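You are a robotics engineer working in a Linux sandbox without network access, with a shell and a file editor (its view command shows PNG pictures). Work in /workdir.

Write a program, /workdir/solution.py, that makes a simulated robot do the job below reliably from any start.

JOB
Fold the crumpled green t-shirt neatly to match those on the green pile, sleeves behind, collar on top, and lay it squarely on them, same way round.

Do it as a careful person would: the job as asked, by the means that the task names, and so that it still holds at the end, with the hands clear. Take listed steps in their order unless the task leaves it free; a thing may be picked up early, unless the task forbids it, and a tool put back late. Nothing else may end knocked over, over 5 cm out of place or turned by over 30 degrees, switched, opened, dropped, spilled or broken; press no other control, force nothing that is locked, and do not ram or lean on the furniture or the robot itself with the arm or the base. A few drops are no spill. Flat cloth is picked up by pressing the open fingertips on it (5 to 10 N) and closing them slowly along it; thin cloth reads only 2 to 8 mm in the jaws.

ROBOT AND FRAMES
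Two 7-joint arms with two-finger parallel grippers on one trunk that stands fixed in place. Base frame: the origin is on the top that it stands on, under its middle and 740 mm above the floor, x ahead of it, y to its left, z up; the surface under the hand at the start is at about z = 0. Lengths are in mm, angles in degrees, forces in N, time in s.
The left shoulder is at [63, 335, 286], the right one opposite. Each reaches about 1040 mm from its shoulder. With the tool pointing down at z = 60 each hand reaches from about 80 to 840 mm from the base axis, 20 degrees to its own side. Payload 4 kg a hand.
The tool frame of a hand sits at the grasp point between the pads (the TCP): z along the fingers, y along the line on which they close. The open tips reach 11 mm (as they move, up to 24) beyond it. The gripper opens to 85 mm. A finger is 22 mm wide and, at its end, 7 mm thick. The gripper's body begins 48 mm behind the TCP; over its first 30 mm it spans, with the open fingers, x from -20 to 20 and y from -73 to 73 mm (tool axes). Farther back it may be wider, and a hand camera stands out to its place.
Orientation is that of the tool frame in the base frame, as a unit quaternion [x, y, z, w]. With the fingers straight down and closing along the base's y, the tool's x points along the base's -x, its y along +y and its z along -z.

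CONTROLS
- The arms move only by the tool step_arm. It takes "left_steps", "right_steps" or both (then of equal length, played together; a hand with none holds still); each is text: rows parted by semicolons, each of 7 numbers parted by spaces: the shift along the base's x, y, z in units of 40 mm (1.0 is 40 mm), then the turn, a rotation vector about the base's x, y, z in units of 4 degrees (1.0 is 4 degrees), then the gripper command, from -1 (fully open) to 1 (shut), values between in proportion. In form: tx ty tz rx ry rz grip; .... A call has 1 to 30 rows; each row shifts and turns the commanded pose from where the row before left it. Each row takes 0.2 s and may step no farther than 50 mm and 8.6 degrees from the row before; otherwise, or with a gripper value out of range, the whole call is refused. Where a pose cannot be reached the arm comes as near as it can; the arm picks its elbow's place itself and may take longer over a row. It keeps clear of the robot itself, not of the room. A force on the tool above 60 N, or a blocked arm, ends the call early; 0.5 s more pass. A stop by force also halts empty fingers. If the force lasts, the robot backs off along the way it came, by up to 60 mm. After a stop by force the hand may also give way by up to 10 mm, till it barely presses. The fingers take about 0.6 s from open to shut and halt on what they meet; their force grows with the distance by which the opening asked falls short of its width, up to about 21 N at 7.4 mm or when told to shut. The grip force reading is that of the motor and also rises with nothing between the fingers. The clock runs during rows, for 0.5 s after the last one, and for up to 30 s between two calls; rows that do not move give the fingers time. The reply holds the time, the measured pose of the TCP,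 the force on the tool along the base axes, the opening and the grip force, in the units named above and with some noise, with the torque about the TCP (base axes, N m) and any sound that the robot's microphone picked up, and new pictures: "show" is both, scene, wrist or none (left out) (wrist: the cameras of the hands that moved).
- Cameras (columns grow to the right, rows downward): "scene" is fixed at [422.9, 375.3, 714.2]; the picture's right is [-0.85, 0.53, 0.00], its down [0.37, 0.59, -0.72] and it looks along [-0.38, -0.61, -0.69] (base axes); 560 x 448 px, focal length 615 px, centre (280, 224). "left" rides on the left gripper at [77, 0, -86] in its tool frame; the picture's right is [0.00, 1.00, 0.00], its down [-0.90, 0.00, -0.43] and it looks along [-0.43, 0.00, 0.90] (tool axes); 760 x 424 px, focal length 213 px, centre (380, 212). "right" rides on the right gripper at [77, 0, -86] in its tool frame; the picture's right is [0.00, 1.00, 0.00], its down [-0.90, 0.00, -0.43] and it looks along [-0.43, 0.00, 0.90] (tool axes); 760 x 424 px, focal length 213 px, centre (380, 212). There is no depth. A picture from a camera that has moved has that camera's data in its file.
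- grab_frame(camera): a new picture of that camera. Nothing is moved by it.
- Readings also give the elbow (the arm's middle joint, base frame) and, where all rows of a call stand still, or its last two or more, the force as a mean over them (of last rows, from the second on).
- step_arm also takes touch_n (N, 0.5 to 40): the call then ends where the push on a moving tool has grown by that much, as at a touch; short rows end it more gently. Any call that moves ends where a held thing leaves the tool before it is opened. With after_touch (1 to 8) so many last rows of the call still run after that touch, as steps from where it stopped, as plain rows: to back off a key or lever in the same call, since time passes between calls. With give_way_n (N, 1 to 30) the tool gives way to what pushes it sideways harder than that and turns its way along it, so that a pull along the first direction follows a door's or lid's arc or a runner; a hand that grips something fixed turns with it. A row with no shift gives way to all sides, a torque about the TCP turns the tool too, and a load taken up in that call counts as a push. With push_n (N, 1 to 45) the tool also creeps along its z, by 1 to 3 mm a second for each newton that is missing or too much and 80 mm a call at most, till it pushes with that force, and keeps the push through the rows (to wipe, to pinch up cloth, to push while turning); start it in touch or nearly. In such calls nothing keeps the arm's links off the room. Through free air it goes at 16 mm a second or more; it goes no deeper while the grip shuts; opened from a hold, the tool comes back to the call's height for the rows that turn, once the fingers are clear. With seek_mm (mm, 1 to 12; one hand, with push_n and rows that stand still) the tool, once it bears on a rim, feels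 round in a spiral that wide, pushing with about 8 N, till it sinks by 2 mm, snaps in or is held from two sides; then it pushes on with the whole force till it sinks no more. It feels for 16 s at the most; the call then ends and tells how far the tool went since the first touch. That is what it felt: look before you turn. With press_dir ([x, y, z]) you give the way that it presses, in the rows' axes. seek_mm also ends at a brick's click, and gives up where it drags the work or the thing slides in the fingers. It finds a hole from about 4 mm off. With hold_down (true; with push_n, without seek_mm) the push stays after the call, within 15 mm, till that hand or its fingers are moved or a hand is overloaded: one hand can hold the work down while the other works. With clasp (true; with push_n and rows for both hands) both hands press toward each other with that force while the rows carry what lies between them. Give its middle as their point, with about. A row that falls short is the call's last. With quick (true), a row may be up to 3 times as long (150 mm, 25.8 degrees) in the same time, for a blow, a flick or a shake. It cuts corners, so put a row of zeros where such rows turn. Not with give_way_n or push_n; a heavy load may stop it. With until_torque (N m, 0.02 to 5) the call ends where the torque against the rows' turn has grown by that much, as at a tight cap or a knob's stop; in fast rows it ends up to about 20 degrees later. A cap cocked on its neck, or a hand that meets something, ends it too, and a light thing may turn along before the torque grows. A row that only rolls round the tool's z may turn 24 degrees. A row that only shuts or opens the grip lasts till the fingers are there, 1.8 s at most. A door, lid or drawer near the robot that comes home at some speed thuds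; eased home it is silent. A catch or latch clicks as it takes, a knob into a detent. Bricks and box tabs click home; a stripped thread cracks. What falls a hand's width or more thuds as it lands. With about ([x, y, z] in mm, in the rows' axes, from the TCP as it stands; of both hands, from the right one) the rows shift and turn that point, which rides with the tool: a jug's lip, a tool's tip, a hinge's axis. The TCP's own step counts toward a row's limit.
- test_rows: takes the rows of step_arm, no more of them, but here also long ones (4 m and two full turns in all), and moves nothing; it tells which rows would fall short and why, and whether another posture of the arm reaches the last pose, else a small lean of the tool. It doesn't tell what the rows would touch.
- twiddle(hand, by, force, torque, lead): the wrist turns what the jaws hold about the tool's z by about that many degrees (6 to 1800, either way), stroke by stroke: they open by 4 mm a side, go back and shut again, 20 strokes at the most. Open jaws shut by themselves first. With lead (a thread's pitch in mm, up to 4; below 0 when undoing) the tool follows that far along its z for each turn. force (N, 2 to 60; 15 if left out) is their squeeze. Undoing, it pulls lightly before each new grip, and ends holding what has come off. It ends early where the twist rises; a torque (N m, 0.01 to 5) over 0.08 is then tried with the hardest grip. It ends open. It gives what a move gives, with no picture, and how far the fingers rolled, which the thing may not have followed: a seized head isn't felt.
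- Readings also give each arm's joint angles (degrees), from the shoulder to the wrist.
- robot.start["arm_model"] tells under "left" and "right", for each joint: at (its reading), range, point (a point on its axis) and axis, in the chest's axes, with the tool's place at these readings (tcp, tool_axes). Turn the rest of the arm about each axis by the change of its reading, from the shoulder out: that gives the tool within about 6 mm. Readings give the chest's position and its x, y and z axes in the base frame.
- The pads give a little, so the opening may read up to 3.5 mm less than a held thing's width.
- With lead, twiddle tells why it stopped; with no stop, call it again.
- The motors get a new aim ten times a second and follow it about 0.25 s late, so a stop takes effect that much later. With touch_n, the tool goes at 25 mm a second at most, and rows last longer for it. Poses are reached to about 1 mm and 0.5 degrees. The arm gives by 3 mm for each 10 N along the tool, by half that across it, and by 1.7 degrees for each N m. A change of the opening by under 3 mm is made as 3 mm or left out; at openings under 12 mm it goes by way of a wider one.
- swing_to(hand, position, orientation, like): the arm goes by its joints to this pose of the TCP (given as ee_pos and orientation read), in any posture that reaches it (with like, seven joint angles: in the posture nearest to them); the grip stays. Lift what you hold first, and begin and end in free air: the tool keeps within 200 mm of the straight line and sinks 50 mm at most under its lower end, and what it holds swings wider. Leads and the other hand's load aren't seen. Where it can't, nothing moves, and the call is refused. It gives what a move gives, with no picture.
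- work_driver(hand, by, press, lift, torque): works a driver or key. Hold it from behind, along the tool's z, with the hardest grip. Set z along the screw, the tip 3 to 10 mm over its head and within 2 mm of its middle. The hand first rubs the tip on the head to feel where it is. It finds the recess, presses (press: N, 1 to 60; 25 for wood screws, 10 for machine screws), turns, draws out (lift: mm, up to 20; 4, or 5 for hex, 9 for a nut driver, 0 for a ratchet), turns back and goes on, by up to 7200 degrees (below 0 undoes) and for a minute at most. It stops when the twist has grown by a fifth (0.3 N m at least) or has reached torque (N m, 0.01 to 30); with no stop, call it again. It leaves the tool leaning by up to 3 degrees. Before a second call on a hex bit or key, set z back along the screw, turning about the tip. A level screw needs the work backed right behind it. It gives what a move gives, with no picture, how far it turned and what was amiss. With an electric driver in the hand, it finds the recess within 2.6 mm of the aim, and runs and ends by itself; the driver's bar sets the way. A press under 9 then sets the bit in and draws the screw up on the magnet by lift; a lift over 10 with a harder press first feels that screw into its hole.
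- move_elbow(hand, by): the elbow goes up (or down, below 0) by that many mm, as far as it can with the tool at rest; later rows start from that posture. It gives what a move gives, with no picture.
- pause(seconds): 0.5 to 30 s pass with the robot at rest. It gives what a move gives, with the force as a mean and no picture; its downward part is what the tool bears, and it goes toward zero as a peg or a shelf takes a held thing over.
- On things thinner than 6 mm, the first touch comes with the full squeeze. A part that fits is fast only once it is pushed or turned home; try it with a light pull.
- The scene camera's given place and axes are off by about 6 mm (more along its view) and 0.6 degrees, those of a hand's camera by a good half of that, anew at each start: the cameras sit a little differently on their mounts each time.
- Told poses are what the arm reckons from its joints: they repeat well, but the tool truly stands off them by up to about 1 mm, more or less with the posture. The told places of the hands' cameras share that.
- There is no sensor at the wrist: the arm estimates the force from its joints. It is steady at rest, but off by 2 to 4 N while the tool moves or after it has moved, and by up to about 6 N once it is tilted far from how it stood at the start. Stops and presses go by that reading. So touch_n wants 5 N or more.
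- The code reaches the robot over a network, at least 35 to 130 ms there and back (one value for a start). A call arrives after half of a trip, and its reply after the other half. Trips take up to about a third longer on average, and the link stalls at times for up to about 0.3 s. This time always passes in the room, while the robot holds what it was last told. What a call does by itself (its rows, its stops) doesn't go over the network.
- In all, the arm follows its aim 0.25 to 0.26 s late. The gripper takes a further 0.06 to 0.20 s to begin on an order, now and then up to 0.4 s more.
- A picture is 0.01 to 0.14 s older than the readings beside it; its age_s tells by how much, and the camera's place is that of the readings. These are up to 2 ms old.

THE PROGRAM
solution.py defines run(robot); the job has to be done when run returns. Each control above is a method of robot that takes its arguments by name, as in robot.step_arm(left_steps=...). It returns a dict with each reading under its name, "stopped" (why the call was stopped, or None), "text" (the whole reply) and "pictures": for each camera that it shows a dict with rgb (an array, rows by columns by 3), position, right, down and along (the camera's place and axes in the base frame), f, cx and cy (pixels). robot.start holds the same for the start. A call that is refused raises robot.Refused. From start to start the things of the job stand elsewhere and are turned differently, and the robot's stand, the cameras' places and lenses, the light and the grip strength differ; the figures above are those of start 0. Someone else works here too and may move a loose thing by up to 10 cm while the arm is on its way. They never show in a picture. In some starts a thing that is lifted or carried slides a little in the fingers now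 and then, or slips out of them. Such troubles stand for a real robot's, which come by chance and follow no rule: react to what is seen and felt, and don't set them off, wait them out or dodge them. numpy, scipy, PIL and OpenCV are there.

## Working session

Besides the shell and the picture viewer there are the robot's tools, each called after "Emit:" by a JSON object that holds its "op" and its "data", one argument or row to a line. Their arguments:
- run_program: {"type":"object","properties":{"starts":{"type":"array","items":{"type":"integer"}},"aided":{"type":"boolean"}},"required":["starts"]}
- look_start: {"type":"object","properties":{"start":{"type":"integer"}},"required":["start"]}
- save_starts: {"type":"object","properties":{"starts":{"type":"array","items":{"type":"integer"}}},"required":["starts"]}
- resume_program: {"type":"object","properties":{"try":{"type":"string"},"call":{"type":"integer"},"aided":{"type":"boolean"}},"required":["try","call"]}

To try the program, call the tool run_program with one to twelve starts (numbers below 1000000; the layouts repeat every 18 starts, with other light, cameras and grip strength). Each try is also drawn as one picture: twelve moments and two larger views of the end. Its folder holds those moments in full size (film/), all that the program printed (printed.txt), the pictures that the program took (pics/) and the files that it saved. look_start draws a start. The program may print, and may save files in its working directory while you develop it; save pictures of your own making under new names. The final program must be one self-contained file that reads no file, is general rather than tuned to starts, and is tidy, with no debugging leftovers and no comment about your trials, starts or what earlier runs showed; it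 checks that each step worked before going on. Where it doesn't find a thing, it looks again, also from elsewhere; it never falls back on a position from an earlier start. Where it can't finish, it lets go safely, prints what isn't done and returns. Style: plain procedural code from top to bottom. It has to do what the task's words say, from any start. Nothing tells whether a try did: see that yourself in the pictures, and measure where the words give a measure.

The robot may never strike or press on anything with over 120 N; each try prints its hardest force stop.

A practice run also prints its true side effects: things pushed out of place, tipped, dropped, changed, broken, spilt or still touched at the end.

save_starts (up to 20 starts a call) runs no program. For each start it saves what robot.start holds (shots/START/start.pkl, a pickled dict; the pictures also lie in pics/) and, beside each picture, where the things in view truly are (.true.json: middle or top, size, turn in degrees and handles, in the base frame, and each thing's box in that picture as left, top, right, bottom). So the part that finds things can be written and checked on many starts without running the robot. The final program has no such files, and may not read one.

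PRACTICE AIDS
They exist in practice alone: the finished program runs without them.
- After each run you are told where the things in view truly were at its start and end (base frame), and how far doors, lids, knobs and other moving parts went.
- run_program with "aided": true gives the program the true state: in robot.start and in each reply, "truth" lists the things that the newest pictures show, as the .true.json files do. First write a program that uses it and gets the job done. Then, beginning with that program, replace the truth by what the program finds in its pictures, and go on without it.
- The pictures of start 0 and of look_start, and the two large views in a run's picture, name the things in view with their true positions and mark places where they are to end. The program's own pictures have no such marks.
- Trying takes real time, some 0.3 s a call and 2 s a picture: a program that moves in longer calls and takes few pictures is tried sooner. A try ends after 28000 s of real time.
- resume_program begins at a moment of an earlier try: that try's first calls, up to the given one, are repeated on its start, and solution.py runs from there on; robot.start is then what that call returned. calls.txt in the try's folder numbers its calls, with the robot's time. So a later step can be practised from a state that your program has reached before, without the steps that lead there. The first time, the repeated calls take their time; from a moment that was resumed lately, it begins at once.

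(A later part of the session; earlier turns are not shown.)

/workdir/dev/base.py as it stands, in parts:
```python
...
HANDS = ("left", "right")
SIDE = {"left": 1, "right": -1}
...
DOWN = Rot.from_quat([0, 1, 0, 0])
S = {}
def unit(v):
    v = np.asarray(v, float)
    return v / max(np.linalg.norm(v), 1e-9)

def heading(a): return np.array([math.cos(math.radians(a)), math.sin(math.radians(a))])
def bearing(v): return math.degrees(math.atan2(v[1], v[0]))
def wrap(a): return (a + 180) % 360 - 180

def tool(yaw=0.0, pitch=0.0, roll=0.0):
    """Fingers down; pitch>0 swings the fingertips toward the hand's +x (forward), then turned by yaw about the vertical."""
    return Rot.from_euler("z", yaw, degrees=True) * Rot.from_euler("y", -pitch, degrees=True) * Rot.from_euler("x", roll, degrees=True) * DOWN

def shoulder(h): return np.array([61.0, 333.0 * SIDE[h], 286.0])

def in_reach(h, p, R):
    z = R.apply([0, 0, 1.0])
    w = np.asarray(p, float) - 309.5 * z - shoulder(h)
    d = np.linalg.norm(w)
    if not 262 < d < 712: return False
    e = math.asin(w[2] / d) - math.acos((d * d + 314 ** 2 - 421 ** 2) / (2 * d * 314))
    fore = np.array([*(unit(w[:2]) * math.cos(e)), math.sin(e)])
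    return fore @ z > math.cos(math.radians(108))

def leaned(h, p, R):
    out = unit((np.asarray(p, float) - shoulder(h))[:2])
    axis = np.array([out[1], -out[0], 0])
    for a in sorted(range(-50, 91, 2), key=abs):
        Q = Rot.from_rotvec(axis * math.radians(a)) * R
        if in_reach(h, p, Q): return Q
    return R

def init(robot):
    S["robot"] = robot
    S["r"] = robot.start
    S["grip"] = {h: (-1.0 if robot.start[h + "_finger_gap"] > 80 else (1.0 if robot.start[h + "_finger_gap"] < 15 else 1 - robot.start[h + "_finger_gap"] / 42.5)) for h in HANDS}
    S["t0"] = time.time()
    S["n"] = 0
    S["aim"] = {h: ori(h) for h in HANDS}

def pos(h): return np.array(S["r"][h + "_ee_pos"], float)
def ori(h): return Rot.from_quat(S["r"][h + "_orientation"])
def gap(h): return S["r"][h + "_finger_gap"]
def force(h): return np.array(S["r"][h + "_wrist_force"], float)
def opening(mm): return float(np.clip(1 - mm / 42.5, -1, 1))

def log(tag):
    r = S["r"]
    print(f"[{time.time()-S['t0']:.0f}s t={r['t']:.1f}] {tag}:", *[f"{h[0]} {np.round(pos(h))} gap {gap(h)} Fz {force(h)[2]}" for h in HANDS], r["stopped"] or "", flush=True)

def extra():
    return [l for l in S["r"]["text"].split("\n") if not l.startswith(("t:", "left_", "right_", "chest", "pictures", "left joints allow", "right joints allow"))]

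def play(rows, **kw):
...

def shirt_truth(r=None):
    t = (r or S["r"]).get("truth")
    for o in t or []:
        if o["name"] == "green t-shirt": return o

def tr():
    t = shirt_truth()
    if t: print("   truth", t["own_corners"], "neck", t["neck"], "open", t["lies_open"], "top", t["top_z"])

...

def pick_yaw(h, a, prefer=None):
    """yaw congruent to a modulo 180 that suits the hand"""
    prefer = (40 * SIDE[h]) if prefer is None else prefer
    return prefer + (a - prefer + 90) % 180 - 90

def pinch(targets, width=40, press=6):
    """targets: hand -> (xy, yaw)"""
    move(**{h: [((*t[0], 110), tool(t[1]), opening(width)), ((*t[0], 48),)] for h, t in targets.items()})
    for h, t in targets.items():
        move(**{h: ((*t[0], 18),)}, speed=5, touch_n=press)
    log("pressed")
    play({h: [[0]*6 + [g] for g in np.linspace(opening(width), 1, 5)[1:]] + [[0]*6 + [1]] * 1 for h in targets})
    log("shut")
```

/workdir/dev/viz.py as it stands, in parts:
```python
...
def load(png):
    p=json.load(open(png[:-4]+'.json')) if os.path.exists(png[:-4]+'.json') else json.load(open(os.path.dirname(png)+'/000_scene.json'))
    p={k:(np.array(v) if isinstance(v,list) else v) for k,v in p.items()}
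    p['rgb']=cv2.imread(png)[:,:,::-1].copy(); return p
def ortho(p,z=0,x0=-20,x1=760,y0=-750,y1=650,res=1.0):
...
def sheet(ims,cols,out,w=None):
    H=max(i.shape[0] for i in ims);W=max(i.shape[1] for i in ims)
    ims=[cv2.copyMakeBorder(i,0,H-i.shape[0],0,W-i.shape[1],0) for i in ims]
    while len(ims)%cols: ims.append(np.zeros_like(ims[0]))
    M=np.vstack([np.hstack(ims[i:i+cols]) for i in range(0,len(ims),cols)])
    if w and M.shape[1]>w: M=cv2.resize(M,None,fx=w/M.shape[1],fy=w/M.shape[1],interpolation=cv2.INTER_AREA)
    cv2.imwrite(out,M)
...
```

Emit:
{"op": "run_program", "data": {
  "starts": [0,1,2,3,4,6],
  "aided": true
}}

```text
start 0: the program ran to its end; ended at 62 s after 23 calls; force stops 0; side effects: none; picture: runs/005_start0/film.png
truly, at the start (base frame, mm): green t-shirt middle [295.0, -144.0, 22.0], its own corners (two of the hem, then the upper outer ends) [[233.0, -182.0, 17.0], [240.0, -151.0, 2.0], [294.0, -173.0, 1.0], [255.0, -35.0, 1.0]], the middle of its top edge [331.0, -133.0, 4.0], 23% lying open; folded green t-shirt middle [284.0, -482.0, 51.0], turned -90.0 degrees; folded green t-shirt middle [279.0, -481.0, 30.0], turned -89.0 degrees; folded green t-shirt middle [285.0, -487.0, 10.0], turned -91.0 degrees; folded purple t-shirt middle [554.0, -346.0, 30.0], turned -89.0 degrees; folded purple t-shirt middle [560.0, -352.0, 10.0], turned -91.0 degrees; peg basket middle [575.0, 210.0, 25.0], turned -90.0 degrees
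truly, at the end (base frame, mm): green t-shirt middle [318.0, 199.0, 19.0], its own corners (two of the hem, then the upper outer ends) [[242.0, 234.0, 2.0], [250.0, 268.0, 1.0], [230.0, 79.0, 13.0], [264.0, 150.0, 1.0]], the middle of its top edge [355.0, 84.0, 10.0], 30% lying open; folded purple t-shirt middle [554.0, -346.0, 30.0], turned -89.0 degrees; peg basket middle [575.0, 210.0, 25.0], turned -90.0 degrees; folded purple t-shirt middle [560.0, -352.0, 10.0], turned -91.0 degrees
 304., -332.,   70.]), array([ 356., -363.,   69.]), [41.7, 69.1, 94.8, 127.6, -64.1, 85.6, -134.0])} []
[158s t=43.4] laid: l [314. 257. 255.] gap 85.2 Fz 0.0 r [ 356. -363.   69.] gap 0.0 Fz 1.5 
   truth [[212.0, 210.0, 8.0], [248.0, 132.0, 1.0], [261.0, -35.0, 9.0], [262.0, 55.0, 8.0]] neck [360.0, 41.0, 8.0] open 0.33 top 56.0
tip [309.90519165 268.76805714] -99.02017741973032 length 633.7248561738573
[170s t=50.2] pressed: l [310. 268.  28.] gap 40.0 Fz 3.6 r [ 356. -363.   69.] gap 0.0 Fz 0.9 stopped in row 6 (left hand): the force on the tool changed by as much as was asked; the commanded pose now lies on the row's line, as far along as the tool got
[180s t=52.8] shut: l [311. 268.  29.] gap 6.0 Fz 6.6 r [ 356. -363.   69.] gap 0.0 Fz 0.9 
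MISSED {'left': (array([454., 275., 380.]), array([304., 274., 184.]), [22.9, 2.7, 11.1, 129.9, -1.0, 48.0, 87.8]), 'right': (array([ 454., -359.,  380.]), array([ 312., -361.,  175.]), [35.8, 80.7, 137.5, 131.2, -46.8, 117.3, -175.3])} ['right hand out of reach, approached as far as the arm can: row 10 (row 10: joint 6, 7 at its end (1 is at the shoulder); short by 12.0 mm and 7.0 degrees)']
[191s t=55.6] up: l [304. 274. 184.] gap 5.2 Fz -1.3 r [ 312. -361.  175.] gap 0.0 Fz -1.2 
   truth [[258.0, 203.0, 142.0], [228.0, 238.0, 51.0], [236.0, 41.0, 13.0], [257.0, 126.0, 11.0]] neck [356.0, 72.0, 10.0] open 0.28 top 219.0
MISSED {'left': (array([194., 275.,  60.]), array([337., 274., 200.]), [21.8, 5.0, 11.7, 123.6, -1.4, 51.8, 89.8]), 'right': (array([ 194., -359.,   60.]), array([ 312., -361.,  175.]), [35.8, 80.7, 137.5, 131.2, -46.8, 117.3, -175.3])} ['right hand out of reach, approached as far as the arm can: row 1 (row 1: joint 6, 7 at its end (1 is at the shoulder); short by 35.0 mm and 4.0 degrees)']
[194s t=56.5] down: l [337. 274. 200.] gap 5.2 Fz -1.0 r [ 312. -361.  175.] gap 0.0 Fz -1.1 
MISSED {'left': (array([337., 274., 200.]), array([337., 274., 200.]), [21.8, 5.0, 11.7, 123.6, -1.4, 51.8, 89.8]), 'right': (array([ 312., -361.,  200.]), array([ 312., -362.,  175.]), [35.7, 80.6, 137.6, 131.2, -46.6, 117.3, -175.5])} ['right hand out of reach, approached as far as the arm can: row 1 (row 1: joint 6, 7 at its end (1 is at the shoulder); short by 1.0 mm and 8.0 degrees)']
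   truth [[242.0, 234.0, 2.0], [250.0, 268.0, 1.0], [230.0, 79.0, 13.0], [264.0, 150.0, 1.0]] neck [355.0, 84.0, 10.0] open 0.3 top 87.0
[202s t=62.0] end: l [413. 129. 400.] gap 83.2 Fz 1.1 r [ 414. -213.  399.] gap 83.2 Fz 1.0

start 1: the program ran to its end; ended at 53 s after 23 calls; force stops 0; side effects: none; picture: runs/005_start1/film.png
truly, at the start (base frame, mm): green t-shirt middle [280.0, -36.0, 22.0], its own corners (two of the hem, then the upper outer ends) [[221.0, -77.0, 17.0], [226.0, -46.0, 2.0], [281.0, -64.0, 1.0], [234.0, 71.0, 1.0]], the middle of its top edge [316.0, -22.0, 4.0], 23% lying open; folded purple t-shirt middle [554.0, -296.0, 30.0], turned -89.0 degrees; folded green t-shirt middle [284.0, -432.0, 51.0], turned -90.0 degrees; folded purple t-shirt middle [560.0, -302.0, 10.0], turned -91.0 degrees; folded green t-shirt middle [279.0, -431.0, 30.0], turned -89.0 degrees; folded green t-shirt middle [285.0, -437.0, 10.0], turned -91.0 degrees; peg basket middle [575.0, 260.0, 25.0], turned -90.0 degrees
truly, at the end (base frame, mm): green t-shirt middle [309.0, 248.0, 18.0], its own corners (two of the hem, then the upper outer ends) [[238.0, 250.0, 7.0], [253.0, 215.0, 1.0], [462.0, 211.0, 5.0], [382.0, 297.0, 1.0]], the middle of its top edge [359.0, 275.0, 7.0], 34% lying open; folded purple t-shirt middle [554.0, -296.0, 30.0], turned -89.0 degrees; peg basket middle [575.0, 260.0, 25.0], turned -90.0 degrees; folded purple t-shirt middle [560.0, -302.0, 10.0], turned -91.0 degrees
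nt 6, 7 at its end (1 is at the shoulder); short by 16.0 mm and 3.0 degrees)']
[95s t=23.8] pressed: l [305. 298.  68.] gap 7.3 Fz -0.3 r [400. -42. 263.] gap 40.0 Fz 0.6 
[103s t=25.6] shut: l [305. 298.  68.] gap 7.3 Fz -0.4 r [400. -42. 263.] gap 0.0 Fz 0.8 
MISSED {'left': (array([404., 388., 300.]), array([318., 311., 258.]), [-5.9, -2.8, -9.6, 119.0, -0.2, 63.9, 130.7]), 'right': (array([ 304., -282.,   70.]), array([ 399., -180.,  169.]), [70.6, 61.5, 101.2, 109.1, -56.4, 96.0, -152.7])} []
[112s t=31.3] laid: l [318. 311. 258.] gap 84.8 Fz 0.0 r [ 399. -180.  169.] gap 0.0 Fz 1.6 
   truth [[253.0, 238.0, 7.0], [260.0, 198.0, 21.0], [283.0, 129.0, 34.0], [321.0, 105.0, 3.0]] neck [246.0, 132.0, 14.0] open 0.24 top 77.0
tip [310.20142244 331.06034178] -81.7707282514581 length 519.0175746051806
[124s t=38.5] pressed: l [311. 331.  28.] gap 40.0 Fz 2.1 r [ 400. -180.  170.] gap 0.0 Fz 2.0 stopped in row 6 (left hand): the force on the tool changed by as much as was asked; the commanded pose now lies on the row's line, as far along as the tool got
[135s t=41.3] shut: l [311. 332.  28.] gap 5.9 Fz 2.8 r [ 400. -180.  170.] gap 0.0 Fz 2.0 
MISSED {'left': (array([454., 268., 380.]), array([428., 267., 350.]), [10.2, 8.7, 0.8, 89.1, 0.0, 82.6, 72.5]), 'right': (array([ 454., -252.,  380.]), array([ 410., -253.,  327.]), [60.6, 59.5, 127.7, 96.8, -50.2, 117.5, -175.5])} ['right hand out of reach, approached as far as the arm can: row 10 (row 10: joint 6, 7 at its end (1 is at the shoulder); short by 31.0 mm and 0.0 degrees)']
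[150s t=43.9] up: l [428. 267. 350.] gap 5.7 Fz -1.3 r [ 410. -253.  327.] gap 0.0 Fz -0.6 
   truth [[389.0, 238.0, 247.0], [379.0, 235.0, 196.0], [481.0, 200.0, 38.0], [448.0, 270.0, 64.0]] neck [415.0, 282.0, 57.0] open 0.12 top 363.0
[165s t=47.0] down: l [194. 267.  60.] gap 4.9 Fz -0.4 r [ 194. -252.   60.] gap 0.0 Fz 1.4 
MISSED {'left': (array([194., 267., 200.]), array([194., 267., 165.]), [22.0, -5.1, -2.6, 142.6, -0.2, 47.5, 57.6]), 'right': (array([ 194., -252.,  200.]), array([ 194., -251.,  145.]), [90.3, 61.2, 125.7, 144.0, -38.0, 84.6, -172.2])} ["right hand out of reach, approached as far as the arm can: row 6 (row 6: the arm would meet the robot's body; short by 20.0 mm and 3.0 degrees)"]
   truth [[238.0, 250.0, 7.0], [253.0, 215.0, 1.0], [462.0, 211.0, 5.0], [382.0, 297.0, 1.0]] neck [359.0, 275.0, 7.0] open 0.34 top 58.0
[177s t=52.9] end: l [414. 178. 400.] gap 85.3 Fz -1.1 r [ 413. -162.  400.] gap 85.3 Fz 0.6

start 2: the program ran to its end; ended at 72 s after 21 calls; force stops 0; side effects: none; picture: runs/005_start2/film.png
truly, at the start (base frame, mm): green t-shirt middle [335.0, -83.0, 22.0], its own corners (two of the hem, then the upper outer ends) [[295.0, -144.0, 17.0], [288.0, -113.0, 2.0], [347.0, -110.0, 1.0], [252.0, -1.0, 1.0]], the middle of its top edge [363.0, -57.0, 4.0], 23% lying open; folded purple t-shirt middle [604.0, -246.0, 30.0], turned -89.0 degrees; folded purple t-shirt middle [610.0, -252.0, 10.0], turned -91.0 degrees; folded green t-shirt middle [334.0, -382.0, 51.0], turned -90.0 degrees; folded green t-shirt middle [329.0, -381.0, 30.0], turned -89.0 degrees; folded green t-shirt middle [335.0, -387.0, 10.0], turned -91.0 degrees; peg basket middle [625.0, 310.0, 25.0], turned -90.0 degrees
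truly, at the end (base frame, mm): green t-shirt middle [328.0, 56.0, 7.0], its own corners (two of the hem, then the upper outer ends) [[235.0, -173.0, 2.0], [390.0, 9.0, 1.0], [229.0, 284.0, 5.0], [508.0, -50.0, 1.0]], the middle of its top edge [430.0, 171.0, 2.0], 69% lying open; folded purple t-shirt middle [604.0, -246.0, 30.0], turned -89.0 degrees; peg basket middle [625.0, 310.0, 25.0], turned -90.0 degrees; folded purple t-shirt middle [610.0, -252.0, 10.0], turned -91.0 degrees
   truth [[295.0, -144.0, 17.0], [288.0, -113.0, 2.0], [347.0, -110.0, 1.0], [252.0, -1.0, 1.0]] neck [363.0, -57.0, 4.0] open 0.23 top 61.0
tip [390.947779   -92.02761408] -133.21353948987152
[16s t=7.8] pressed: l [392. -93.  39.] gap 40.4 Fz 3.9 r [ 455. -321.  301.] gap 85.2 Fz 0.9 stopped in row 5 (left hand): the force on the tool changed by as much as was asked; the commanded pose now lies on the row's line, as far along as the tool got
[36s t=10.9] shut: l [392. -93.  40.] gap 4.0 Fz 6.2 r [ 455. -321.  301.] gap 85.2 Fz 0.9 
[67s t=18.3] laid: l [354. 349.  67.] gap 4.0 Fz -0.3 r [ 453. -322.  300.] gap 85.2 Fz 1.6 
   truth [[395.0, 70.0, 8.0], [261.0, 137.0, 14.0], [330.0, 203.0, 34.0], [342.0, 105.0, 19.0]] neck [309.0, 248.0, 19.0] open 0.28 top 60.0
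tip [390.3893018   95.62307063] 113.46102843231063 length 255.6090259833686
[96s t=25.3] pressed: l [354. 349.  67.] gap 4.0 Fz -1.1 r [391.  96.  25.] gap 40.4 Fz 2.5 stopped in row 7 (right hand): the force on the tool changed by as much as was asked; the commanded pose now lies on the row's line, as far along as the tool got
[107s t=27.9] shut: l [354. 349.  67.] gap 4.0 Fz -1.0 r [390.  96.  26.] gap 4.0 Fz 4.7 
[152s t=39.3] laid: l [454. 437. 300.] gap 85.2 Fz -0.5 r [ 354. -232.   68.] gap 3.6 Fz 0.3 
   truth [[364.0, -255.0, 50.0], [350.0, -19.0, 1.0], [277.0, 184.0, 8.0], [470.0, 36.0, 7.0]] neck [390.0, 109.0, 2.0] open 0.49 top 62.0
tip [274.91369531 162.38070949] -67.41248239666142 length 401.938775614133
[183s t=47.5] pressed: l [275. 162.  25.] gap 40.0 Fz 2.1 r [ 354. -232.   68.] gap 3.6 Fz 0.2 stopped in row 7 (left hand): the force on the tool changed by as much as was asked; the commanded pose now lies on the row's line, as far along as the tool got
[219s t=59.2] shut: l [275. 162.  27.] gap 4.0 Fz 6.1 r [ 354. -232.   68.] gap 3.6 Fz 0.3 
[233s t=62.4] up: l [504. 259. 378.] gap 4.0 Fz -0.4 r [ 504. -143.  380.] gap 3.6 Fz 0.8 
   truth [[513.0, -166.0, 361.0], [481.0, 16.0, 177.0], [499.0, 280.0, 354.0], [502.0, -48.0, 78.0]] neck [515.0, 172.0, 168.0] open 0.19 top 374.0
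[244s t=65.1] down: l [244. 259.  61.] gap 4.0 Fz 0.3 r [ 243. -143.   61.] gap 3.6 Fz 1.0 
   truth [[235.0, -173.0, 2.0], [390.0, 9.0, 1.0], [229.0, 284.0, 5.0], [508.0, -50.0, 1.0]] neck [430.0, 171.0, 2.0] open 0.69 top 33.0
[252s t=71.5] end: l [464. 229. 402.] gap 85.2 Fz -0.7 r [ 462. -112.  401.] gap 83.2 Fz 0.9

start 3: the program ran to its end; ended at 63 s after 21 calls; force stops 2, the hardest at 78 N; side effects: none; picture: runs/005_start3/film.png
truly, at the start (base frame, mm): green t-shirt middle [262.0, 4.0, 22.0], its own corners (two of the hem, then the upper outer ends) [[230.0, -61.0, 17.0], [219.0, -31.0, 2.0], [277.0, -21.0, 1.0], [170.0, 75.0, 1.0]], the middle of its top edge [287.0, 33.0, 4.0], 23% lying open; folded purple t-shirt middle [554.0, -196.0, 30.0], turned -89.0 degrees; peg basket middle [575.0, 360.0, 25.0], turned -90.0 degrees; folded purple t-shirt middle [560.0, -202.0, 10.0], turned -91.0 degrees; folded green t-shirt middle [284.0, -332.0, 51.0], turned -90.0 degrees; folded green t-shirt middle [279.0, -331.0, 30.0], turned -89.0 degrees; folded green t-shirt middle [285.0, -337.0, 10.0], turned -91.0 degrees; guest tray middle [305.0, 580.0, 13.0], turned -90.0 degrees
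truly, at the end (base frame, mm): green t-shirt middle [258.0, 377.0, 24.0], its own corners (two of the hem, then the upper outer ends) [[274.0, 381.0, 2.0], [293.0, 333.0, 2.0], [299.0, 295.0, 1.0], [323.0, 336.0, 1.0]], the middle of its top edge [361.0, 405.0, 8.0], 26% lying open; folded purple t-shirt middle [554.0, -196.0, 30.0], turned -89.0 degrees; peg basket middle [575.0, 360.0, 25.0], turned -90.0 degrees; folded purple t-shirt middle [560.0, -202.0, 10.0], turned -91.0 degrees
z 1.5 
   truth [[281.0, 296.0, 14.0], [306.0, 266.0, 24.0], [357.0, 267.0, 1.0], [314.0, 230.0, 12.0]] neck [333.0, 336.0, 15.0] open 0.23 top 84.0
tip [312.00822264 255.38314098] 78.99276175532896 length 143.664351124685
MISSED {'right': (array([312., 255.,  48.]), array([320., 254.,  86.]), [60.7, 52.1, -9.1, 67.6, 6.8, 54.1, 8.2])} ['stops so far: 1, the hardest at 60 N', 'stopped in row 15 (right hand): the force on the tool passed its limit at 60 N (the readings are from after the stop) (hand on the other arm); the commanded pose is now the measured one']
[106s t=24.1] pressed: l [307. 405.  61.] gap 7.6 Fz 0.6 r [320. 256.  84.] gap 40.0 Fz 0.8 stopped in row 3 (right hand): the force on the tool changed by as much as was asked (hand on the other arm); the commanded pose now lies on the row's line, as far along as the tool got
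[117s t=26.4] shut: l [306. 406.  61.] gap 7.6 Fz 0.3 r [320. 256.  84.] gap 0.0 Fz 1.0 
MISSED {'left': (array([306., 406., 250.]), array([300., 411., 141.]), [0.6, 10.2, 15.2, 133.1, 4.1, 39.3, 95.1])} ['stops so far: 2, the hardest at 78 N', 'stopped in row 7 (right hand): the force on the tool passed its limit at 78 N (the readings are from after the stop) (hand on the other arm); the commanded pose is now the measured one']
[132s t=38.8] laid: l [404. 487. 300.] gap 82.8 Fz 1.1 r [ 303. -183.   67.] gap 0.0 Fz 1.1 
   truth [[281.0, 300.0, 14.0], [305.0, 270.0, 23.0], [363.0, 271.0, 1.0], [316.0, 235.0, 11.0]] neck [337.0, 339.0, 15.0] open 0.24 top 77.0
tip [288.40469701 456.83973133] -93.80756947702032 length 640.0154223906968
[143s t=46.1] pressed: l [288. 457.  26.] gap 40.4 Fz 4.1 r [ 303. -183.   67.] gap 0.0 Fz 0.9 stopped in row 6 (left hand): the force on the tool changed by as much as was asked; the commanded pose now lies on the row's line, as far along as the tool got
[158s t=49.1] shut: l [289. 457.  28.] gap 4.8 Fz 9.5 r [ 303. -183.   67.] gap 0.0 Fz 0.9 
[175s t=52.2] up: l [454. 428. 378.] gap 4.8 Fz -2.0 r [ 454. -212.  380.] gap 0.0 Fz -0.3 
   truth [[428.0, 375.0, 237.0], [428.0, 340.0, 226.0], [442.0, 314.0, 181.0], [428.0, 337.0, 155.0]] neck [476.0, 406.0, 180.0] open 0.14 top 391.0
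[190s t=55.6] down: l [194. 429.  61.] gap 4.8 Fz 2.1 r [ 195. -212.   60.] gap 0.0 Fz 2.2 
   truth [[274.0, 381.0, 2.0], [293.0, 333.0, 2.0], [299.0, 295.0, 1.0], [323.0, 336.0, 1.0]] neck [361.0, 405.0, 8.0] open 0.26 top 75.0
[202s t=62.6] end: l [415. 278. 400.] gap 85.2 Fz -0.8 r [413. -62. 400.] gap 85.2 Fz 0.6

start 4: the program ran to its end; ended at 51 s after 28 calls; force stops 1, the hardest at 76 N; side effects: none; picture: runs/005_start4/film.png
truly, at the start (base frame, mm): green t-shirt middle [207.0, -274.0, 22.0], its own corners (two of the hem, then the upper outer ends) [[143.0, -309.0, 17.0], [152.0, -278.0, 2.0], [205.0, -303.0, 1.0], [174.0, -163.0, 1.0]], the middle of its top edge [245.0, -265.0, 4.0], 23% lying open; folded green t-shirt middle [284.0, -632.0, 51.0], turned -90.0 degrees; folded green t-shirt middle [279.0, -631.0, 30.0], turned -89.0 degrees; folded green t-shirt middle [285.0, -637.0, 10.0], turned -91.0 degrees; folded purple t-shirt middle [554.0, -496.0, 30.0], turned -89.0 degrees; folded purple t-shirt middle [560.0, -502.0, 10.0], turned -91.0 degrees; peg basket middle [575.0, 60.0, 25.0], turned -90.0 degrees
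truly, at the end (base frame, mm): green t-shirt middle [359.0, -1.0, 28.0], its own corners (two of the hem, then the upper outer ends) [[350.0, 14.0, 2.0], [306.0, 16.0, 2.0], [359.0, -53.0, 1.0], [359.0, -1.0, 1.0]], the middle of its top edge [365.0, -20.0, 10.0], 23% lying open; folded purple t-shirt middle [554.0, -496.0, 30.0], turned -89.0 degrees; peg basket middle [575.0, 60.0, 25.0], turned -90.0 degrees; folded purple t-shirt middle [560.0, -502.0, 10.0], turned -91.0 degrees
from after the stop); the commanded pose is now the measured one
   truth [[256.0, -377.0, 1.0], [236.0, -401.0, 4.0], [332.0, -430.0, 1.0], [315.0, -373.0, 1.0]] neck [306.0, -387.0, 24.0] open 0.22 top 88.0
tip [ 247.66686541 -301.16066228] -67.53758398253623 length 444.6420423940869
[124s t=38.6] pressed: l [ 248. -302.   31.] gap 40.0 Fz 2.6 r [ 420. -712.   25.] gap 0.0 Fz 1.6 stopped in row 6 (left hand): the force on the tool changed by as much as was asked; the commanded pose now lies on the row's line, as far along as the tool got
[136s t=40.9] shut: l [ 247. -302.   32.] gap 4.8 Fz 2.7 r [ 419. -711.   25.] gap 0.0 Fz 0.6 
MISSED {'left': (array([454.,  30., 380.]), array([304.,  31., 198.]), [62.1, 17.7, 14.7, 107.4, -5.2, 55.5, 22.5]), 'right': (array([ 454., -414.,  380.]), array([ 308., -427.,  191.]), [23.0, 79.1, 138.0, 128.2, -47.7, 117.5, -175.3])} ['right hand out of reach, approached as far as the arm can: row 15 (row 15: joint 6, 7 at its end (1 is at the shoulder); short by 15.0 mm and 5.0 degrees)', 'stops so far: 1, the hardest at 76 N']
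[156s t=44.7] up: l [304.  31. 198.] gap 4.4 Fz -0.4 r [ 308. -427.  191.] gap 0.0 Fz 0.0 
   truth [[315.0, 24.0, 3.0], [268.0, 11.0, 12.0], [323.0, -36.0, 35.0], [308.0, 3.0, 16.0]] neck [324.0, -17.0, 93.0] open 0.16 top 216.0
MISSED {'left': (array([194.,  30.,  60.]), array([337.,  31., 210.]), [58.5, 19.4, 15.1, 102.2, -5.6, 59.2, 26.3]), 'right': (array([ 194., -414.,   60.]), array([ 308., -427.,  192.]), [22.9, 78.9, 137.9, 127.9, -47.5, 117.5, -175.3])} ['right hand out of reach, approached as far as the arm can: row 1 (row 1: joint 6, 7 at its end (1 is at the shoulder); short by 34.0 mm and 1.0 degrees)', 'stops so far: 1, the hardest at 76 N']
[160s t=45.5] down: l [337.  31. 210.] gap 4.4 Fz -1.2 r [ 308. -427.  192.] gap 0.0 Fz 0.8 
MISSED {'left': (array([337.,  31., 200.]), array([337.,  30., 211.]), [58.6, 19.4, 15.2, 102.1, -5.6, 59.2, 26.0]), 'right': (array([ 308., -427.,  200.]), array([ 308., -428.,  193.]), [22.6, 78.9, 137.9, 127.9, -47.5, 117.5, -175.5])} ['right hand out of reach, approached as far as the arm can: row 1 (row 1: joint 6, 7 at its end (1 is at the shoulder); short by 1.0 mm and 4.0 degrees)', 'stops so far: 1, the hardest at 76 N']
   truth [[350.0, 14.0, 2.0], [306.0, 16.0, 2.0], [359.0, -53.0, 1.0], [359.0, -1.0, 1.0]] neck [365.0, -20.0, 10.0] open 0.23 top 86.0
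[170s t=50.5] end: l [414. -22. 400.] gap 82.8 Fz -1.7 r [ 414. -361.  399.] gap 83.1 Fz 0.5

start 6: the program ran to its end; ended at 61 s after 22 calls; force stops 0; side effects: none; picture: runs/005_start6/film.png
truly, at the start (base frame, mm): green t-shirt middle [335.0, -158.0, 22.0], its own corners (two of the hem, then the upper outer ends) [[285.0, -211.0, 17.0], [284.0, -179.0, 2.0], [342.0, -186.0, 1.0], [267.0, -63.0, 1.0]], the middle of its top edge [367.0, -137.0, 4.0], 24% lying open; folded green t-shirt middle [334.0, -482.0, 51.0], turned -90.0 degrees; folded green t-shirt middle [329.0, -481.0, 30.0], turned -89.0 degrees; folded green t-shirt middle [335.0, -487.0, 10.0], turned -91.0 degrees; peg basket middle [625.0, 210.0, 25.0], turned -90.0 degrees; folded purple t-shirt middle [604.0, -346.0, 30.0], turned -89.0 degrees; folded purple t-shirt middle [610.0, -352.0, 10.0], turned -91.0 degrees
truly, at the end (base frame, mm): green t-shirt middle [344.0, 198.0, 23.0], its own corners (two of the hem, then the upper outer ends) [[413.0, 203.0, 2.0], [317.0, 204.0, 1.0], [315.0, 183.0, 1.0], [426.0, 231.0, 1.0]], the middle of its top edge [443.0, 178.0, 4.0], 26% lying open; folded purple t-shirt middle [604.0, -346.0, 30.0], turned -89.0 degrees; peg basket middle [625.0, 210.0, 25.0], turned -90.0 degrees; folded purple t-shirt middle [610.0, -352.0, 10.0], turned -91.0 degrees
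00.] gap 85.3 Fz 0.3 stopped in row 5 (left hand): the force on the tool changed by as much as was asked; the commanded pose now lies on the row's line, as far along as the tool got
[34s t=10.3] shut: l [ 369. -167.   41.] gap 9.3 Fz 3.7 r [ 454. -423.  300.] gap 85.3 Fz 0.5 
[70s t=17.0] laid: l [354. 249.  66.] gap 8.7 Fz 0.8 r [ 454. -422.  300.] gap 85.3 Fz -0.5 
   truth [[335.0, 76.0, 11.0], [298.0, 148.0, 10.0], [340.0, 129.0, 22.0], [375.0, 99.0, 9.0]] neck [376.0, 228.0, 11.0] open 0.19 top 70.0
tip [322.77865299  97.34877214] 93.09339618907288 length 154.75400299955916
MISSED {'right': (array([323.,  97.,  48.]), array([391., -21., 217.]), [175.4, -54.9, 91.5, 92.0, 49.9, 85.9, 49.3])} ['right hand out of reach, approached as far as the arm can: row 6 (row 6: joint 1 at its end (1 is at the shoulder); short by 12.0 mm and 3.0 degrees)']
[110s t=23.6] pressed: l [354. 249.  66.] gap 8.7 Fz 0.9 r [391. -17. 210.] gap 40.0 Fz 0.2 
[124s t=26.0] shut: l [354. 249.  66.] gap 8.7 Fz 1.0 r [391. -17. 210.] gap 0.0 Fz 0.4 
MISSED {'left': (array([454., 338., 300.]), array([394., 285., 270.]), [9.1, 6.7, 1.9, 106.6, -0.4, 66.8, 126.9]), 'right': (array([ 354., -332.,   70.]), array([ 392., -223.,   70.]), [144.8, -67.4, 93.3, 123.3, 69.5, 72.7, 35.5])} []
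[136s t=32.3] laid: l [394. 285. 270.] gap 85.3 Fz -2.4 r [ 392. -223.   70.] gap 0.0 Fz 1.1 
   truth [[335.0, 76.0, 11.0], [299.0, 146.0, 9.0], [340.0, 129.0, 21.0], [375.0, 99.0, 8.0]] neck [377.0, 227.0, 14.0] open 0.21 top 69.0
tip [322.00427252 295.70961954] -73.85822228104477 length 523.6092007536874
[155s t=41.6] pressed: l [322. 295.  24.] gap 40.3 Fz 1.2 r [ 392. -223.   70.] gap 0.0 Fz 0.8 stopped in row 7 (left hand): the force on the tool changed by as much as was asked; the commanded pose now lies on the row's line, as far along as the tool got
[181s t=48.6] shut: l [323. 295.  26.] gap 3.2 Fz 4.8 r [ 392. -223.   70.] gap 0.0 Fz 1.0 
[194s t=51.9] up: l [503. 220. 378.] gap 2.9 Fz -2.2 r [ 503. -304.  380.] gap 0.0 Fz -1.8 
   truth [[471.0, 179.0, 144.0], [457.0, 199.0, 231.0], [451.0, 160.0, 187.0], [454.0, 232.0, 84.0]] neck [525.0, 194.0, 157.0] open 0.14 top 385.0
[206s t=55.3] down: l [244. 220.  61.] gap 2.9 Fz 0.2 r [ 244. -304.   61.] gap 0.0 Fz -0.4 
   truth [[413.0, 203.0, 2.0], [317.0, 204.0, 1.0], [315.0, 183.0, 1.0], [426.0, 231.0, 1.0]] neck [443.0, 178.0, 4.0] open 0.26 top 68.0
[215s t=60.8] end: l [465. 127. 399.] gap 82.9 Fz -2.2 r [ 465. -212.  401.] gap 85.3 Fz -1.0
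```

```bash
cd /workdir; ls runs
```

```text
002_start1
003_start0
004_start0
004_start15
004_start17
005_start0
005_start1
005_start2
005_start3
005_start4
005_start6
```

```bash
cd /workdir; ls runs/005_start2/pics | grep png | tr '\n' ' '; python3 - <<'E'
import sys; sys.path.insert(0,'dev')
from viz import *
fs=[f for f in sorted(glob.glob('runs/005_start2/pics/*.png')) if 'scene' not in f][2:]
ims=[]
for f in fs:
    im=ortho(load(f),x0=100,x1=660,y0=-330,y1=420,res=1.4); cv2.putText(im,os.path.basename(f),(40,30),0,.6,(0,0,255),2); ims.append(im)
sheet([ims[i] for i in (0,2,3,-2,-1)]+[cv2.imread(sorted(glob.glob('runs/005_start2/pics/*scene.png'))[-1])[:400,:535]],3,'v/a.png')
E
```

```text
000_left.png 000_right.png 000_scene.png 001_left.png 001_right.png 009_right.png 019_left.png 025_left.png 025_right.png 025_scene.png 028_left.png 028_right.png 
```

View /workdir/v/a.png

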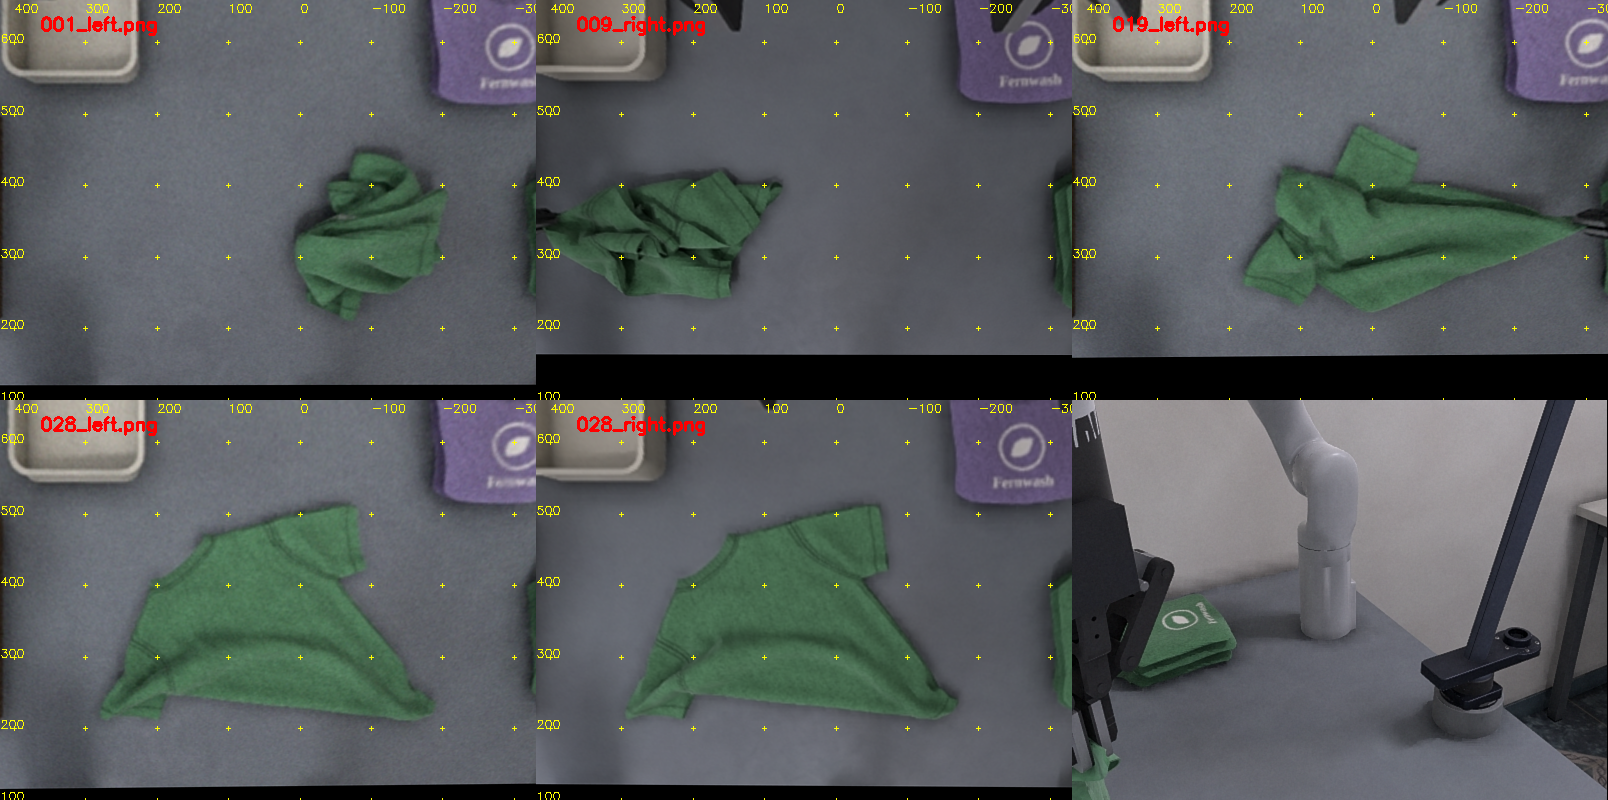

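```bash
cd /workdir; python3 - <<'E'
s=open('dev/base.py').read()
a=s.index('def tool('); b=s.index('def shirt_truth')
new='''def shoulder(h): return np.array([61.0, 333.0 * SIDE[h], 286.0])

def attitude(yaw, lean=(0, 0)):
    """Fingers down, turned by yaw; lean (degrees, a level vector) swings the fingertips that way."""
    return Rot.from_rotvec(np.radians([lean[1], -lean[0], 0])) * Rot.from_euler("z", yaw, degrees=True) * DOWN

def pointing(lean):
    a = math.radians(math.hypot(*lean))
    return np.array([*(unit(lean) * math.sin(a)), -math.cos(a)])

def arm_points(h, p, lean):
    wrist = np.asarray(p, float) - 309.5 * pointing(lean)
    w = wrist - shoulder(h)
    d = np.linalg.norm(w)
    e = math.asin(w[2] / d) - math.acos(np.clip((d * d + 314 ** 2 - 421 ** 2) / (2 * d * 314), -1, 1))
    fore = np.array([*(unit(w[:2]) * math.cos(e)), math.sin(e)])
    return wrist, wrist - 314 * fore, d, math.degrees(math.acos(fore @ pointing(lean)))

def reach_lean(h, p, lean):
    out = unit((np.asarray(p, float) - shoulder(h))[:2])
    for a in sorted(range(-50, 91), key=abs):
        _, _, d, bend = arm_points(h, p, lean + a * out)
        if 275 < d < 705 and bend < 105: return lean + a * out
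    return lean

def azimuth(h, p): return bearing(np.asarray(p[:2], float) - shoulder(h)[:2])

def yaw_for(h, p, a, camera=None, period=180):
    """The yaw, equal to a up to the period, that the wrist can take at p, with the camera toward the given side."""
    az = azimuth(h, p)
    opts = [y for y in a + period * np.arange(-4, 5) if 30 <= y - az <= 330] or [az + (a - az) % 360]
    if camera is None: return min(opts, key=lambda y: abs(y - az - 180))
    return min(opts, key=lambda y: heading(y) @ unit(camera))

def measured(h):
    R = ori(h); z = R.apply([0, 0, 1.0])
    lean = unit(z[:2]) * math.degrees(math.acos(np.clip(-z[2], -1, 1)))
    yaw = bearing((attitude(0, lean).inv() * R).apply([1.0, 0, 0]) * [1, -1, 1])
    guess = azimuth(h, pos(h)) + 180 - SIDE[h] * S["r"][h + "_joint angles"][6]
    return {"p": pos(h), "yaw": guess + wrap(yaw - guess), "lean": lean}

def init(robot):
    S["robot"] = robot
    S["r"] = robot.start
    S["t0"] = time.time()
    S["log"] = open("log.txt", "w")
    S["cmd"] = {h: dict(measured(h), gap=gap(h) if gap(h) > 15 else 0.0, want=np.zeros(2)) for h in HANDS}

def pos(h): return np.array(S["r"][h + "_ee_pos"], float)
def ori(h): return Rot.from_quat(S["r"][h + "_orientation"])
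def gap(h): return S["r"][h + "_finger_gap"]
def force(h): return np.array(S["r"][h + "_wrist_force"], float)
def opening(mm): return float(np.clip(1 - mm / 42.5, -1, 1))

def note(*a): print(*a, file=S["log"], flush=True)

def log(tag):
    r = S["r"]
    note(f"[{time.time()-S['t0']:.0f}s t={r['t']:.1f}] {tag}:", *[f"{h[0]} {np.round(pos(h))} gap {gap(h)} F {force(h)} j3 {r[h+'_joint angles'][2]:.0f} j7 {r[h+'_joint angles'][6]:.0f}" for h in HANDS], (r["stopped"] or "")[:70])

def extra():
    return [l for l in S["r"]["text"].split("\\n") if not l.startswith(("t:", "left_", "right_", "chest", "pictures", "left joints allow", "right joints allow"))]

def at(xy=None, z=None, yaw=None, gap=None, lean=None, speed=None, rows=1):
    return {"xy": xy, "z": z, "yaw": yaw, "gap": gap, "want": lean, "speed": speed, "rows": rows}

def plan(paths, speed):
    cur = {h: dict(S["cmd"][h]) for h in paths}
    rows = {h: [] for h in paths}
    for k in range(max(len(p) for p in paths.values())):
        nxt, n = {}, 1
        for h, path in paths.items():
            w = path[k] if k < len(path) else at()
            c = cur[h]
            e = {key: c[key] if w[key] is None else w[key] for key in ("yaw", "gap", "want")}
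            e["want"] = np.array(e["want"], float)
            e["p"] = np.array([*(c["p"][:2] if w["xy"] is None else w["xy"][:2]), c["p"][2] if w["z"] is None else w["z"]], float)
            e["off"] = c["lean"] - reach_lean(h, c["p"], c["want"])
            nxt[h] = e
            n = max(n, w["rows"], math.ceil(np.linalg.norm(e["p"] - c["p"]) / (w["speed"] or speed) - 1e-6))
        while True:
            part, end = {}, {}
            for h, e in nxt.items():
                c = last = cur[h]
                part[h] = []
                for t in np.arange(1, n + 1) / n:
                    q = {key: c[key] + (e[key] - c[key]) * t for key in ("p", "yaw", "gap", "want")}
                    q["lean"] = reach_lean(h, q["p"], q["want"]) + e["off"] * (1 - t)
                    turn = np.degrees((attitude(q["yaw"], q["lean"]) * attitude(last["yaw"], last["lean"]).inv()).as_rotvec())
                    part[h].append([*((q["p"] - last["p"]) / 40), *(turn / 4), opening(q["gap"])])
                    last = q
                end[h] = last
            worst = max(np.linalg.norm(r[3:6]) * 4 / 8.4 for v in part.values() for r in v)
            if worst <= 1 or n > 90: break
            n = max(n + 1, math.ceil(n * min(worst, 3)))
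        for h in paths: rows[h] += part[h]
        cur = end
    return rows, cur

def move(paths, speed=48.0, show=None, **kw):
    paths = {h: p if isinstance(p, list) else [p] for h, p in paths.items()}
    rows, end = plan(paths, speed)
    n = len(next(iter(rows.values())))
    good = True
    for i in range(0, n, 30):
        args = {h + "_steps": "; ".join(" ".join(f"{x:.5f}" for x in row) for row in v[i:i + 30]) for h, v in rows.items()}
        if show and i + 30 >= n: args["show"] = show
        S["r"] = S["robot"].step_arm(**args, **kw)
        if S["r"]["stopped"] or "out of reach" in S["r"]["text"]:
            good = False
            break
    for h in paths:
        S["cmd"][h] = end[h]
        if not good: S["cmd"][h].update(measured(h))
    if (not good and "touch_n" not in kw) or (good and max(np.linalg.norm(end[h]["p"] - pos(h)) for h in paths) > 10):
        note("MISSED", {h: (np.round(end[h]["p"]), np.round(pos(h)), S["r"][h + "_joint angles"]) for h in paths}, extra())
        print("MISSED at", S["r"]["t"])
    return good

'''
s=s[:a]+new+s[b:]
s=s.replace('if t: print("   truth"','if t: note("   truth"')
a=s.index('def pick_yaw')
s=s[:a]+'''def pinch(targets, width=40, press=6):
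    """targets: hand -> (xy, yaw)"""
    move({h: [at(t[0], 130, t[1], width, (0, 0)), at(z=45)] for h, t in targets.items()})
    for h, t in targets.items():
        move({h: at(z=18)}, speed=5, touch_n=press)
    log("pressed")
    move({h: [at(z=S["cmd"][h]["p"][2] + .5, gap=0, rows=5), at(z=S["cmd"][h]["p"][2] + 1, rows=2)] for h in targets})
    log("shut")

def let_go(hands, width=30, z=130):
    move({h: [at(z=S["cmd"][h]["p"][2] + 1, gap=width, rows=3), at(z=S["cmd"][h]["p"][2] + 2, rows=1), at(z=max(z, S["cmd"][h]["p"][2] + 60), speed=30)] for h in hands})

def overhead(X, Y, z=380):
    move({"left": at((X + 40, Y + 150), z, yaw_for("left", (X, Y + 150), 180, period=360), 85, (0, 0)),
          "right": at((X + 40, Y - 150), z, yaw_for("right", (X, Y - 150), 180, period=360), 85, (0, 0))}, show="wrist")
    tr()
    return [S["r"]["pictures"][h] for h in HANDS]
'''
open('dev/base.py','w').write(s)
E
cat > dev/e4.py <<'E'
def pair(c, a, w):
    """a: bearing from the right hand to the left"""
    return {h: np.array(c, float) + SIDE[h] * w / 2 * heading(a) for h in HANDS}

def run(robot):
    init(robot)
    X, Y = 354, 58
    note(S["cmd"])
    pl, pr = np.array([235., 262.]), np.array([490., -48.])
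    yl, yr = yaw_for("left", pl, 45), yaw_for("right", pr, 10)
    pinch({"left": (pl, yl), "right": (pr, yr)})
    a0 = bearing(pl - pr); w = 395
    def both(c, z, a):
        P = pair(c, a, w)
        return {"left": at(P["left"], z, yl + a - a0), "right": at(P["right"], z, yr + a - a0)}
    def seq(*ws): return {h: [w[h] for w in ws] for h in HANDS}
    move(seq(both((pl + pr) / 2, 200, a0), both((X + 70, Y - 130), 390, 175), both((X + 70, Y - 130), 390, 175)), show="both"); log("up"); tr()
    move(seq(both((X + 70, Y - 110), 300, 175), both((X + 70, Y + 130), 50, 175)))
    log("down")
    let_go(HANDS)
    overhead(X, Y)
    log("end")
E
cat dev/base.py dev/e4.py > solution.py; python3 - <<'E'
import sys,pickle; sys.path.insert(0,'dev')
import os; os.chdir('/tmp')
exec(open('/workdir/dev/base.py').read())
class R: start=pickle.load(open('/workdir/shots/3/start.pkl','rb'))
init(R); print(S['cmd'])
for y,l in [(30,(0,0)),(100,(20,10)),(-50,(-10,30))]:
    S['r']['left_orientation']=attitude(y,np.array(l,float)).as_quat(); print(measured('left'), attitude(y,l).apply([0,0,1]), pointing(l))
E
```

```text
{'left': {'p': array([487.9, 240. , 252.5]), 'yaw': 0.0, 'lean': array([0., 0.]), 'gap': 85.2, 'want': array([0., 0.])}, 'right': {'p': array([ 439.3, -136.6,  268.1]), 'yaw': 360.0, 'lean': array([0., 0.]), 'gap': 85.2, 'want': array([0., 0.])}}
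{'p': array([487.9, 240. , 252.5]), 'yaw': 30.0, 'lean': array([0., 0.])} [ 0.  0. -1.] [ 0.  0. -1.]
{'p': array([487.9, 240. , 252.5]), 'yaw': 100.0, 'lean': array([20., 10.])} [ 0.34027212  0.17013606 -0.92480733] [ 0.34027212  0.17013606 -0.92480733]
{'p': array([487.9, 240. , 252.5]), 'yaw': -50.0, 'lean': array([-10.,  30.])} [-0.16580595  0.49741785 -0.85151857] [-0.16580595  0.49741785 -0.85151857]
```

Emit:
{"op": "resume_program", "data": {
  "try": "005_start2",
  "call": 21,
  "aided": true
}}

```text
start 2: the program ran to its end; ended at 103 s after 9 calls; force stops 0; side effects: none; picture: runs/006_start2/film.png
truly, at the start (base frame, mm): green t-shirt middle [335.0, -83.0, 22.0], its own corners (two of the hem, then the upper outer ends) [[295.0, -144.0, 17.0], [288.0, -113.0, 2.0], [347.0, -110.0, 1.0], [252.0, -1.0, 1.0]], the middle of its top edge [363.0, -57.0, 4.0], 23% lying open; folded purple t-shirt middle [604.0, -246.0, 30.0], turned -89.0 degrees; folded purple t-shirt middle [610.0, -252.0, 10.0], turned -91.0 degrees; folded green t-shirt middle [334.0, -382.0, 51.0], turned -90.0 degrees; folded green t-shirt middle [329.0, -381.0, 30.0], turned -89.0 degrees; folded green t-shirt middle [335.0, -387.0, 10.0], turned -91.0 degrees; peg basket middle [625.0, 310.0, 25.0], turned -90.0 degrees
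truly, at the end (base frame, mm): green t-shirt middle [605.0, -18.0, 16.0], its own corners (two of the hem, then the upper outer ends) [[574.0, -114.0, 41.0], [617.0, -51.0, 1.0], [633.0, 2.0, 1.0], [623.0, 192.0, 19.0]], the middle of its top edge [689.0, -13.0, 2.0], 35% lying open; folded purple t-shirt middle [604.0, -246.0, 30.0], turned -89.0 degrees; folded green t-shirt middle [334.0, -382.0, 51.0], turned -90.0 degrees; peg basket middle [625.0, 310.0, 25.0], turned -90.0 degrees
```

```bash
cd /workdir; cat > dev/last.py <<'E'
import sys; sys.path.insert(0,'/workdir/dev')
from viz import *
import argparse
ap=argparse.ArgumentParser(); ap.add_argument('run',nargs='?'); ap.add_argument('-n',type=int,default=2); ap.add_argument('-c',type=int,default=2)
ap.add_argument('-b',default='100,700,-330,420'); ap.add_argument('-r',type=float,default=1.0); ap.add_argument('-q',action='store_true'); ap.add_argument('-i',default=None);ap.add_argument('-z',type=float,default=3)
a=ap.parse_args()
run=a.run or sorted(glob.glob('runs/*'))[-1]
if not a.q and os.path.exists(run+'/log.txt'): print(open(run+'/log.txt').read())
fs=[f for f in sorted(glob.glob(run+'/pics/*.png')) if 'scene' not in f]
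print(run,[os.path.basename(f)[:5] for f in fs])
fs=[fs[int(i)] for i in a.i.split(',')] if a.i else fs[-a.n:]
b=[float(v) for v in a.b.split(',')]; ims=[]
for f in fs:
    im=ortho(load(f),a.z,*b,res=a.r); cv2.putText(im,os.path.basename(f),(40,30),0,.6,(0,0,255),2); ims.append(im)
sheet(ims,a.c,'v/a.png',1600)
E
python3 dev/last.py
```

```text
{'left': {'p': array([464.3, 228.5, 401.9]), 'yaw': 0.3451542544776771, 'lean': array([-10.21306864,   0.19873145]), 'gap': 85.2, 'want': array([0., 0.])}, 'right': {'p': array([ 461.9, -111.6,  401.3]), 'yaw': 359.6548457455223, 'lean': array([-9.98474997, -0.19944612]), 'gap': 83.2, 'want': array([0., 0.])}}
[13s t=82.5] pressed: l [236. 263.  32.] gap 41.2 F [-0.3  0.5 -0.6] j3 -8 j7 -77 r [491. -48.  25.] gap 39.2 F [0.7 0.3 3.6] j3 -3 j7 -25 stopped in row 6 (right hand): the force on the tool changed by as muc
[19s t=84.4] shut: l [236. 263.  32.] gap 0.0 F [ 0.   0.5 -1.8] j3 -8 j7 -77 r [491. -48.  27.] gap 3.2 F [0.7 0.1 4. ] j3 -3 j7 -25 
[33s t=88.6] up: l [227. -55. 389.] gap 0.0 F [-0.8  0.7 -0.9] j3 -28 j7 -164 r [621. -88. 390.] gap 3.2 F [ 0.4 -0.8 -0.6] j3 -11 j7 29 
   truth [[586.0, -165.0, 86.0], [617.0, -52.0, 1.0], [631.0, 2.0, 1.0], [626.0, -83.0, 373.0]] neck [686.0, -93.0, 163.0] open 0.18 top 384.0
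[44s t=92.0] down: l [227. 205.  50.] gap 0.0 F [-0.4  0.7 -0.2] j3 -16 j7 -146 r [621. 171.  50.] gap 3.2 F [ 1.   0.1 -0.1] j3 -9 j7 10 
   truth [[574.0, -114.0, 41.0], [617.0, -51.0, 1.0], [633.0, 2.0, 1.0], [623.0, 192.0, 19.0]] neck [689.0, -13.0, 2.0] open 0.35 top 52.0
[64s t=102.7] end: l [394. 208. 380.] gap 85.2 F [-1.7  0.1  1.6] j3 -30 j7 -24 r [394. -93. 379.] gap 85.2 F [0.5 0.2 0.7] j3 -1 j7 -35 

runs/006_start2 ['030_l', '030_r', '039_l', '039_r', '043_l', '043_r']
```

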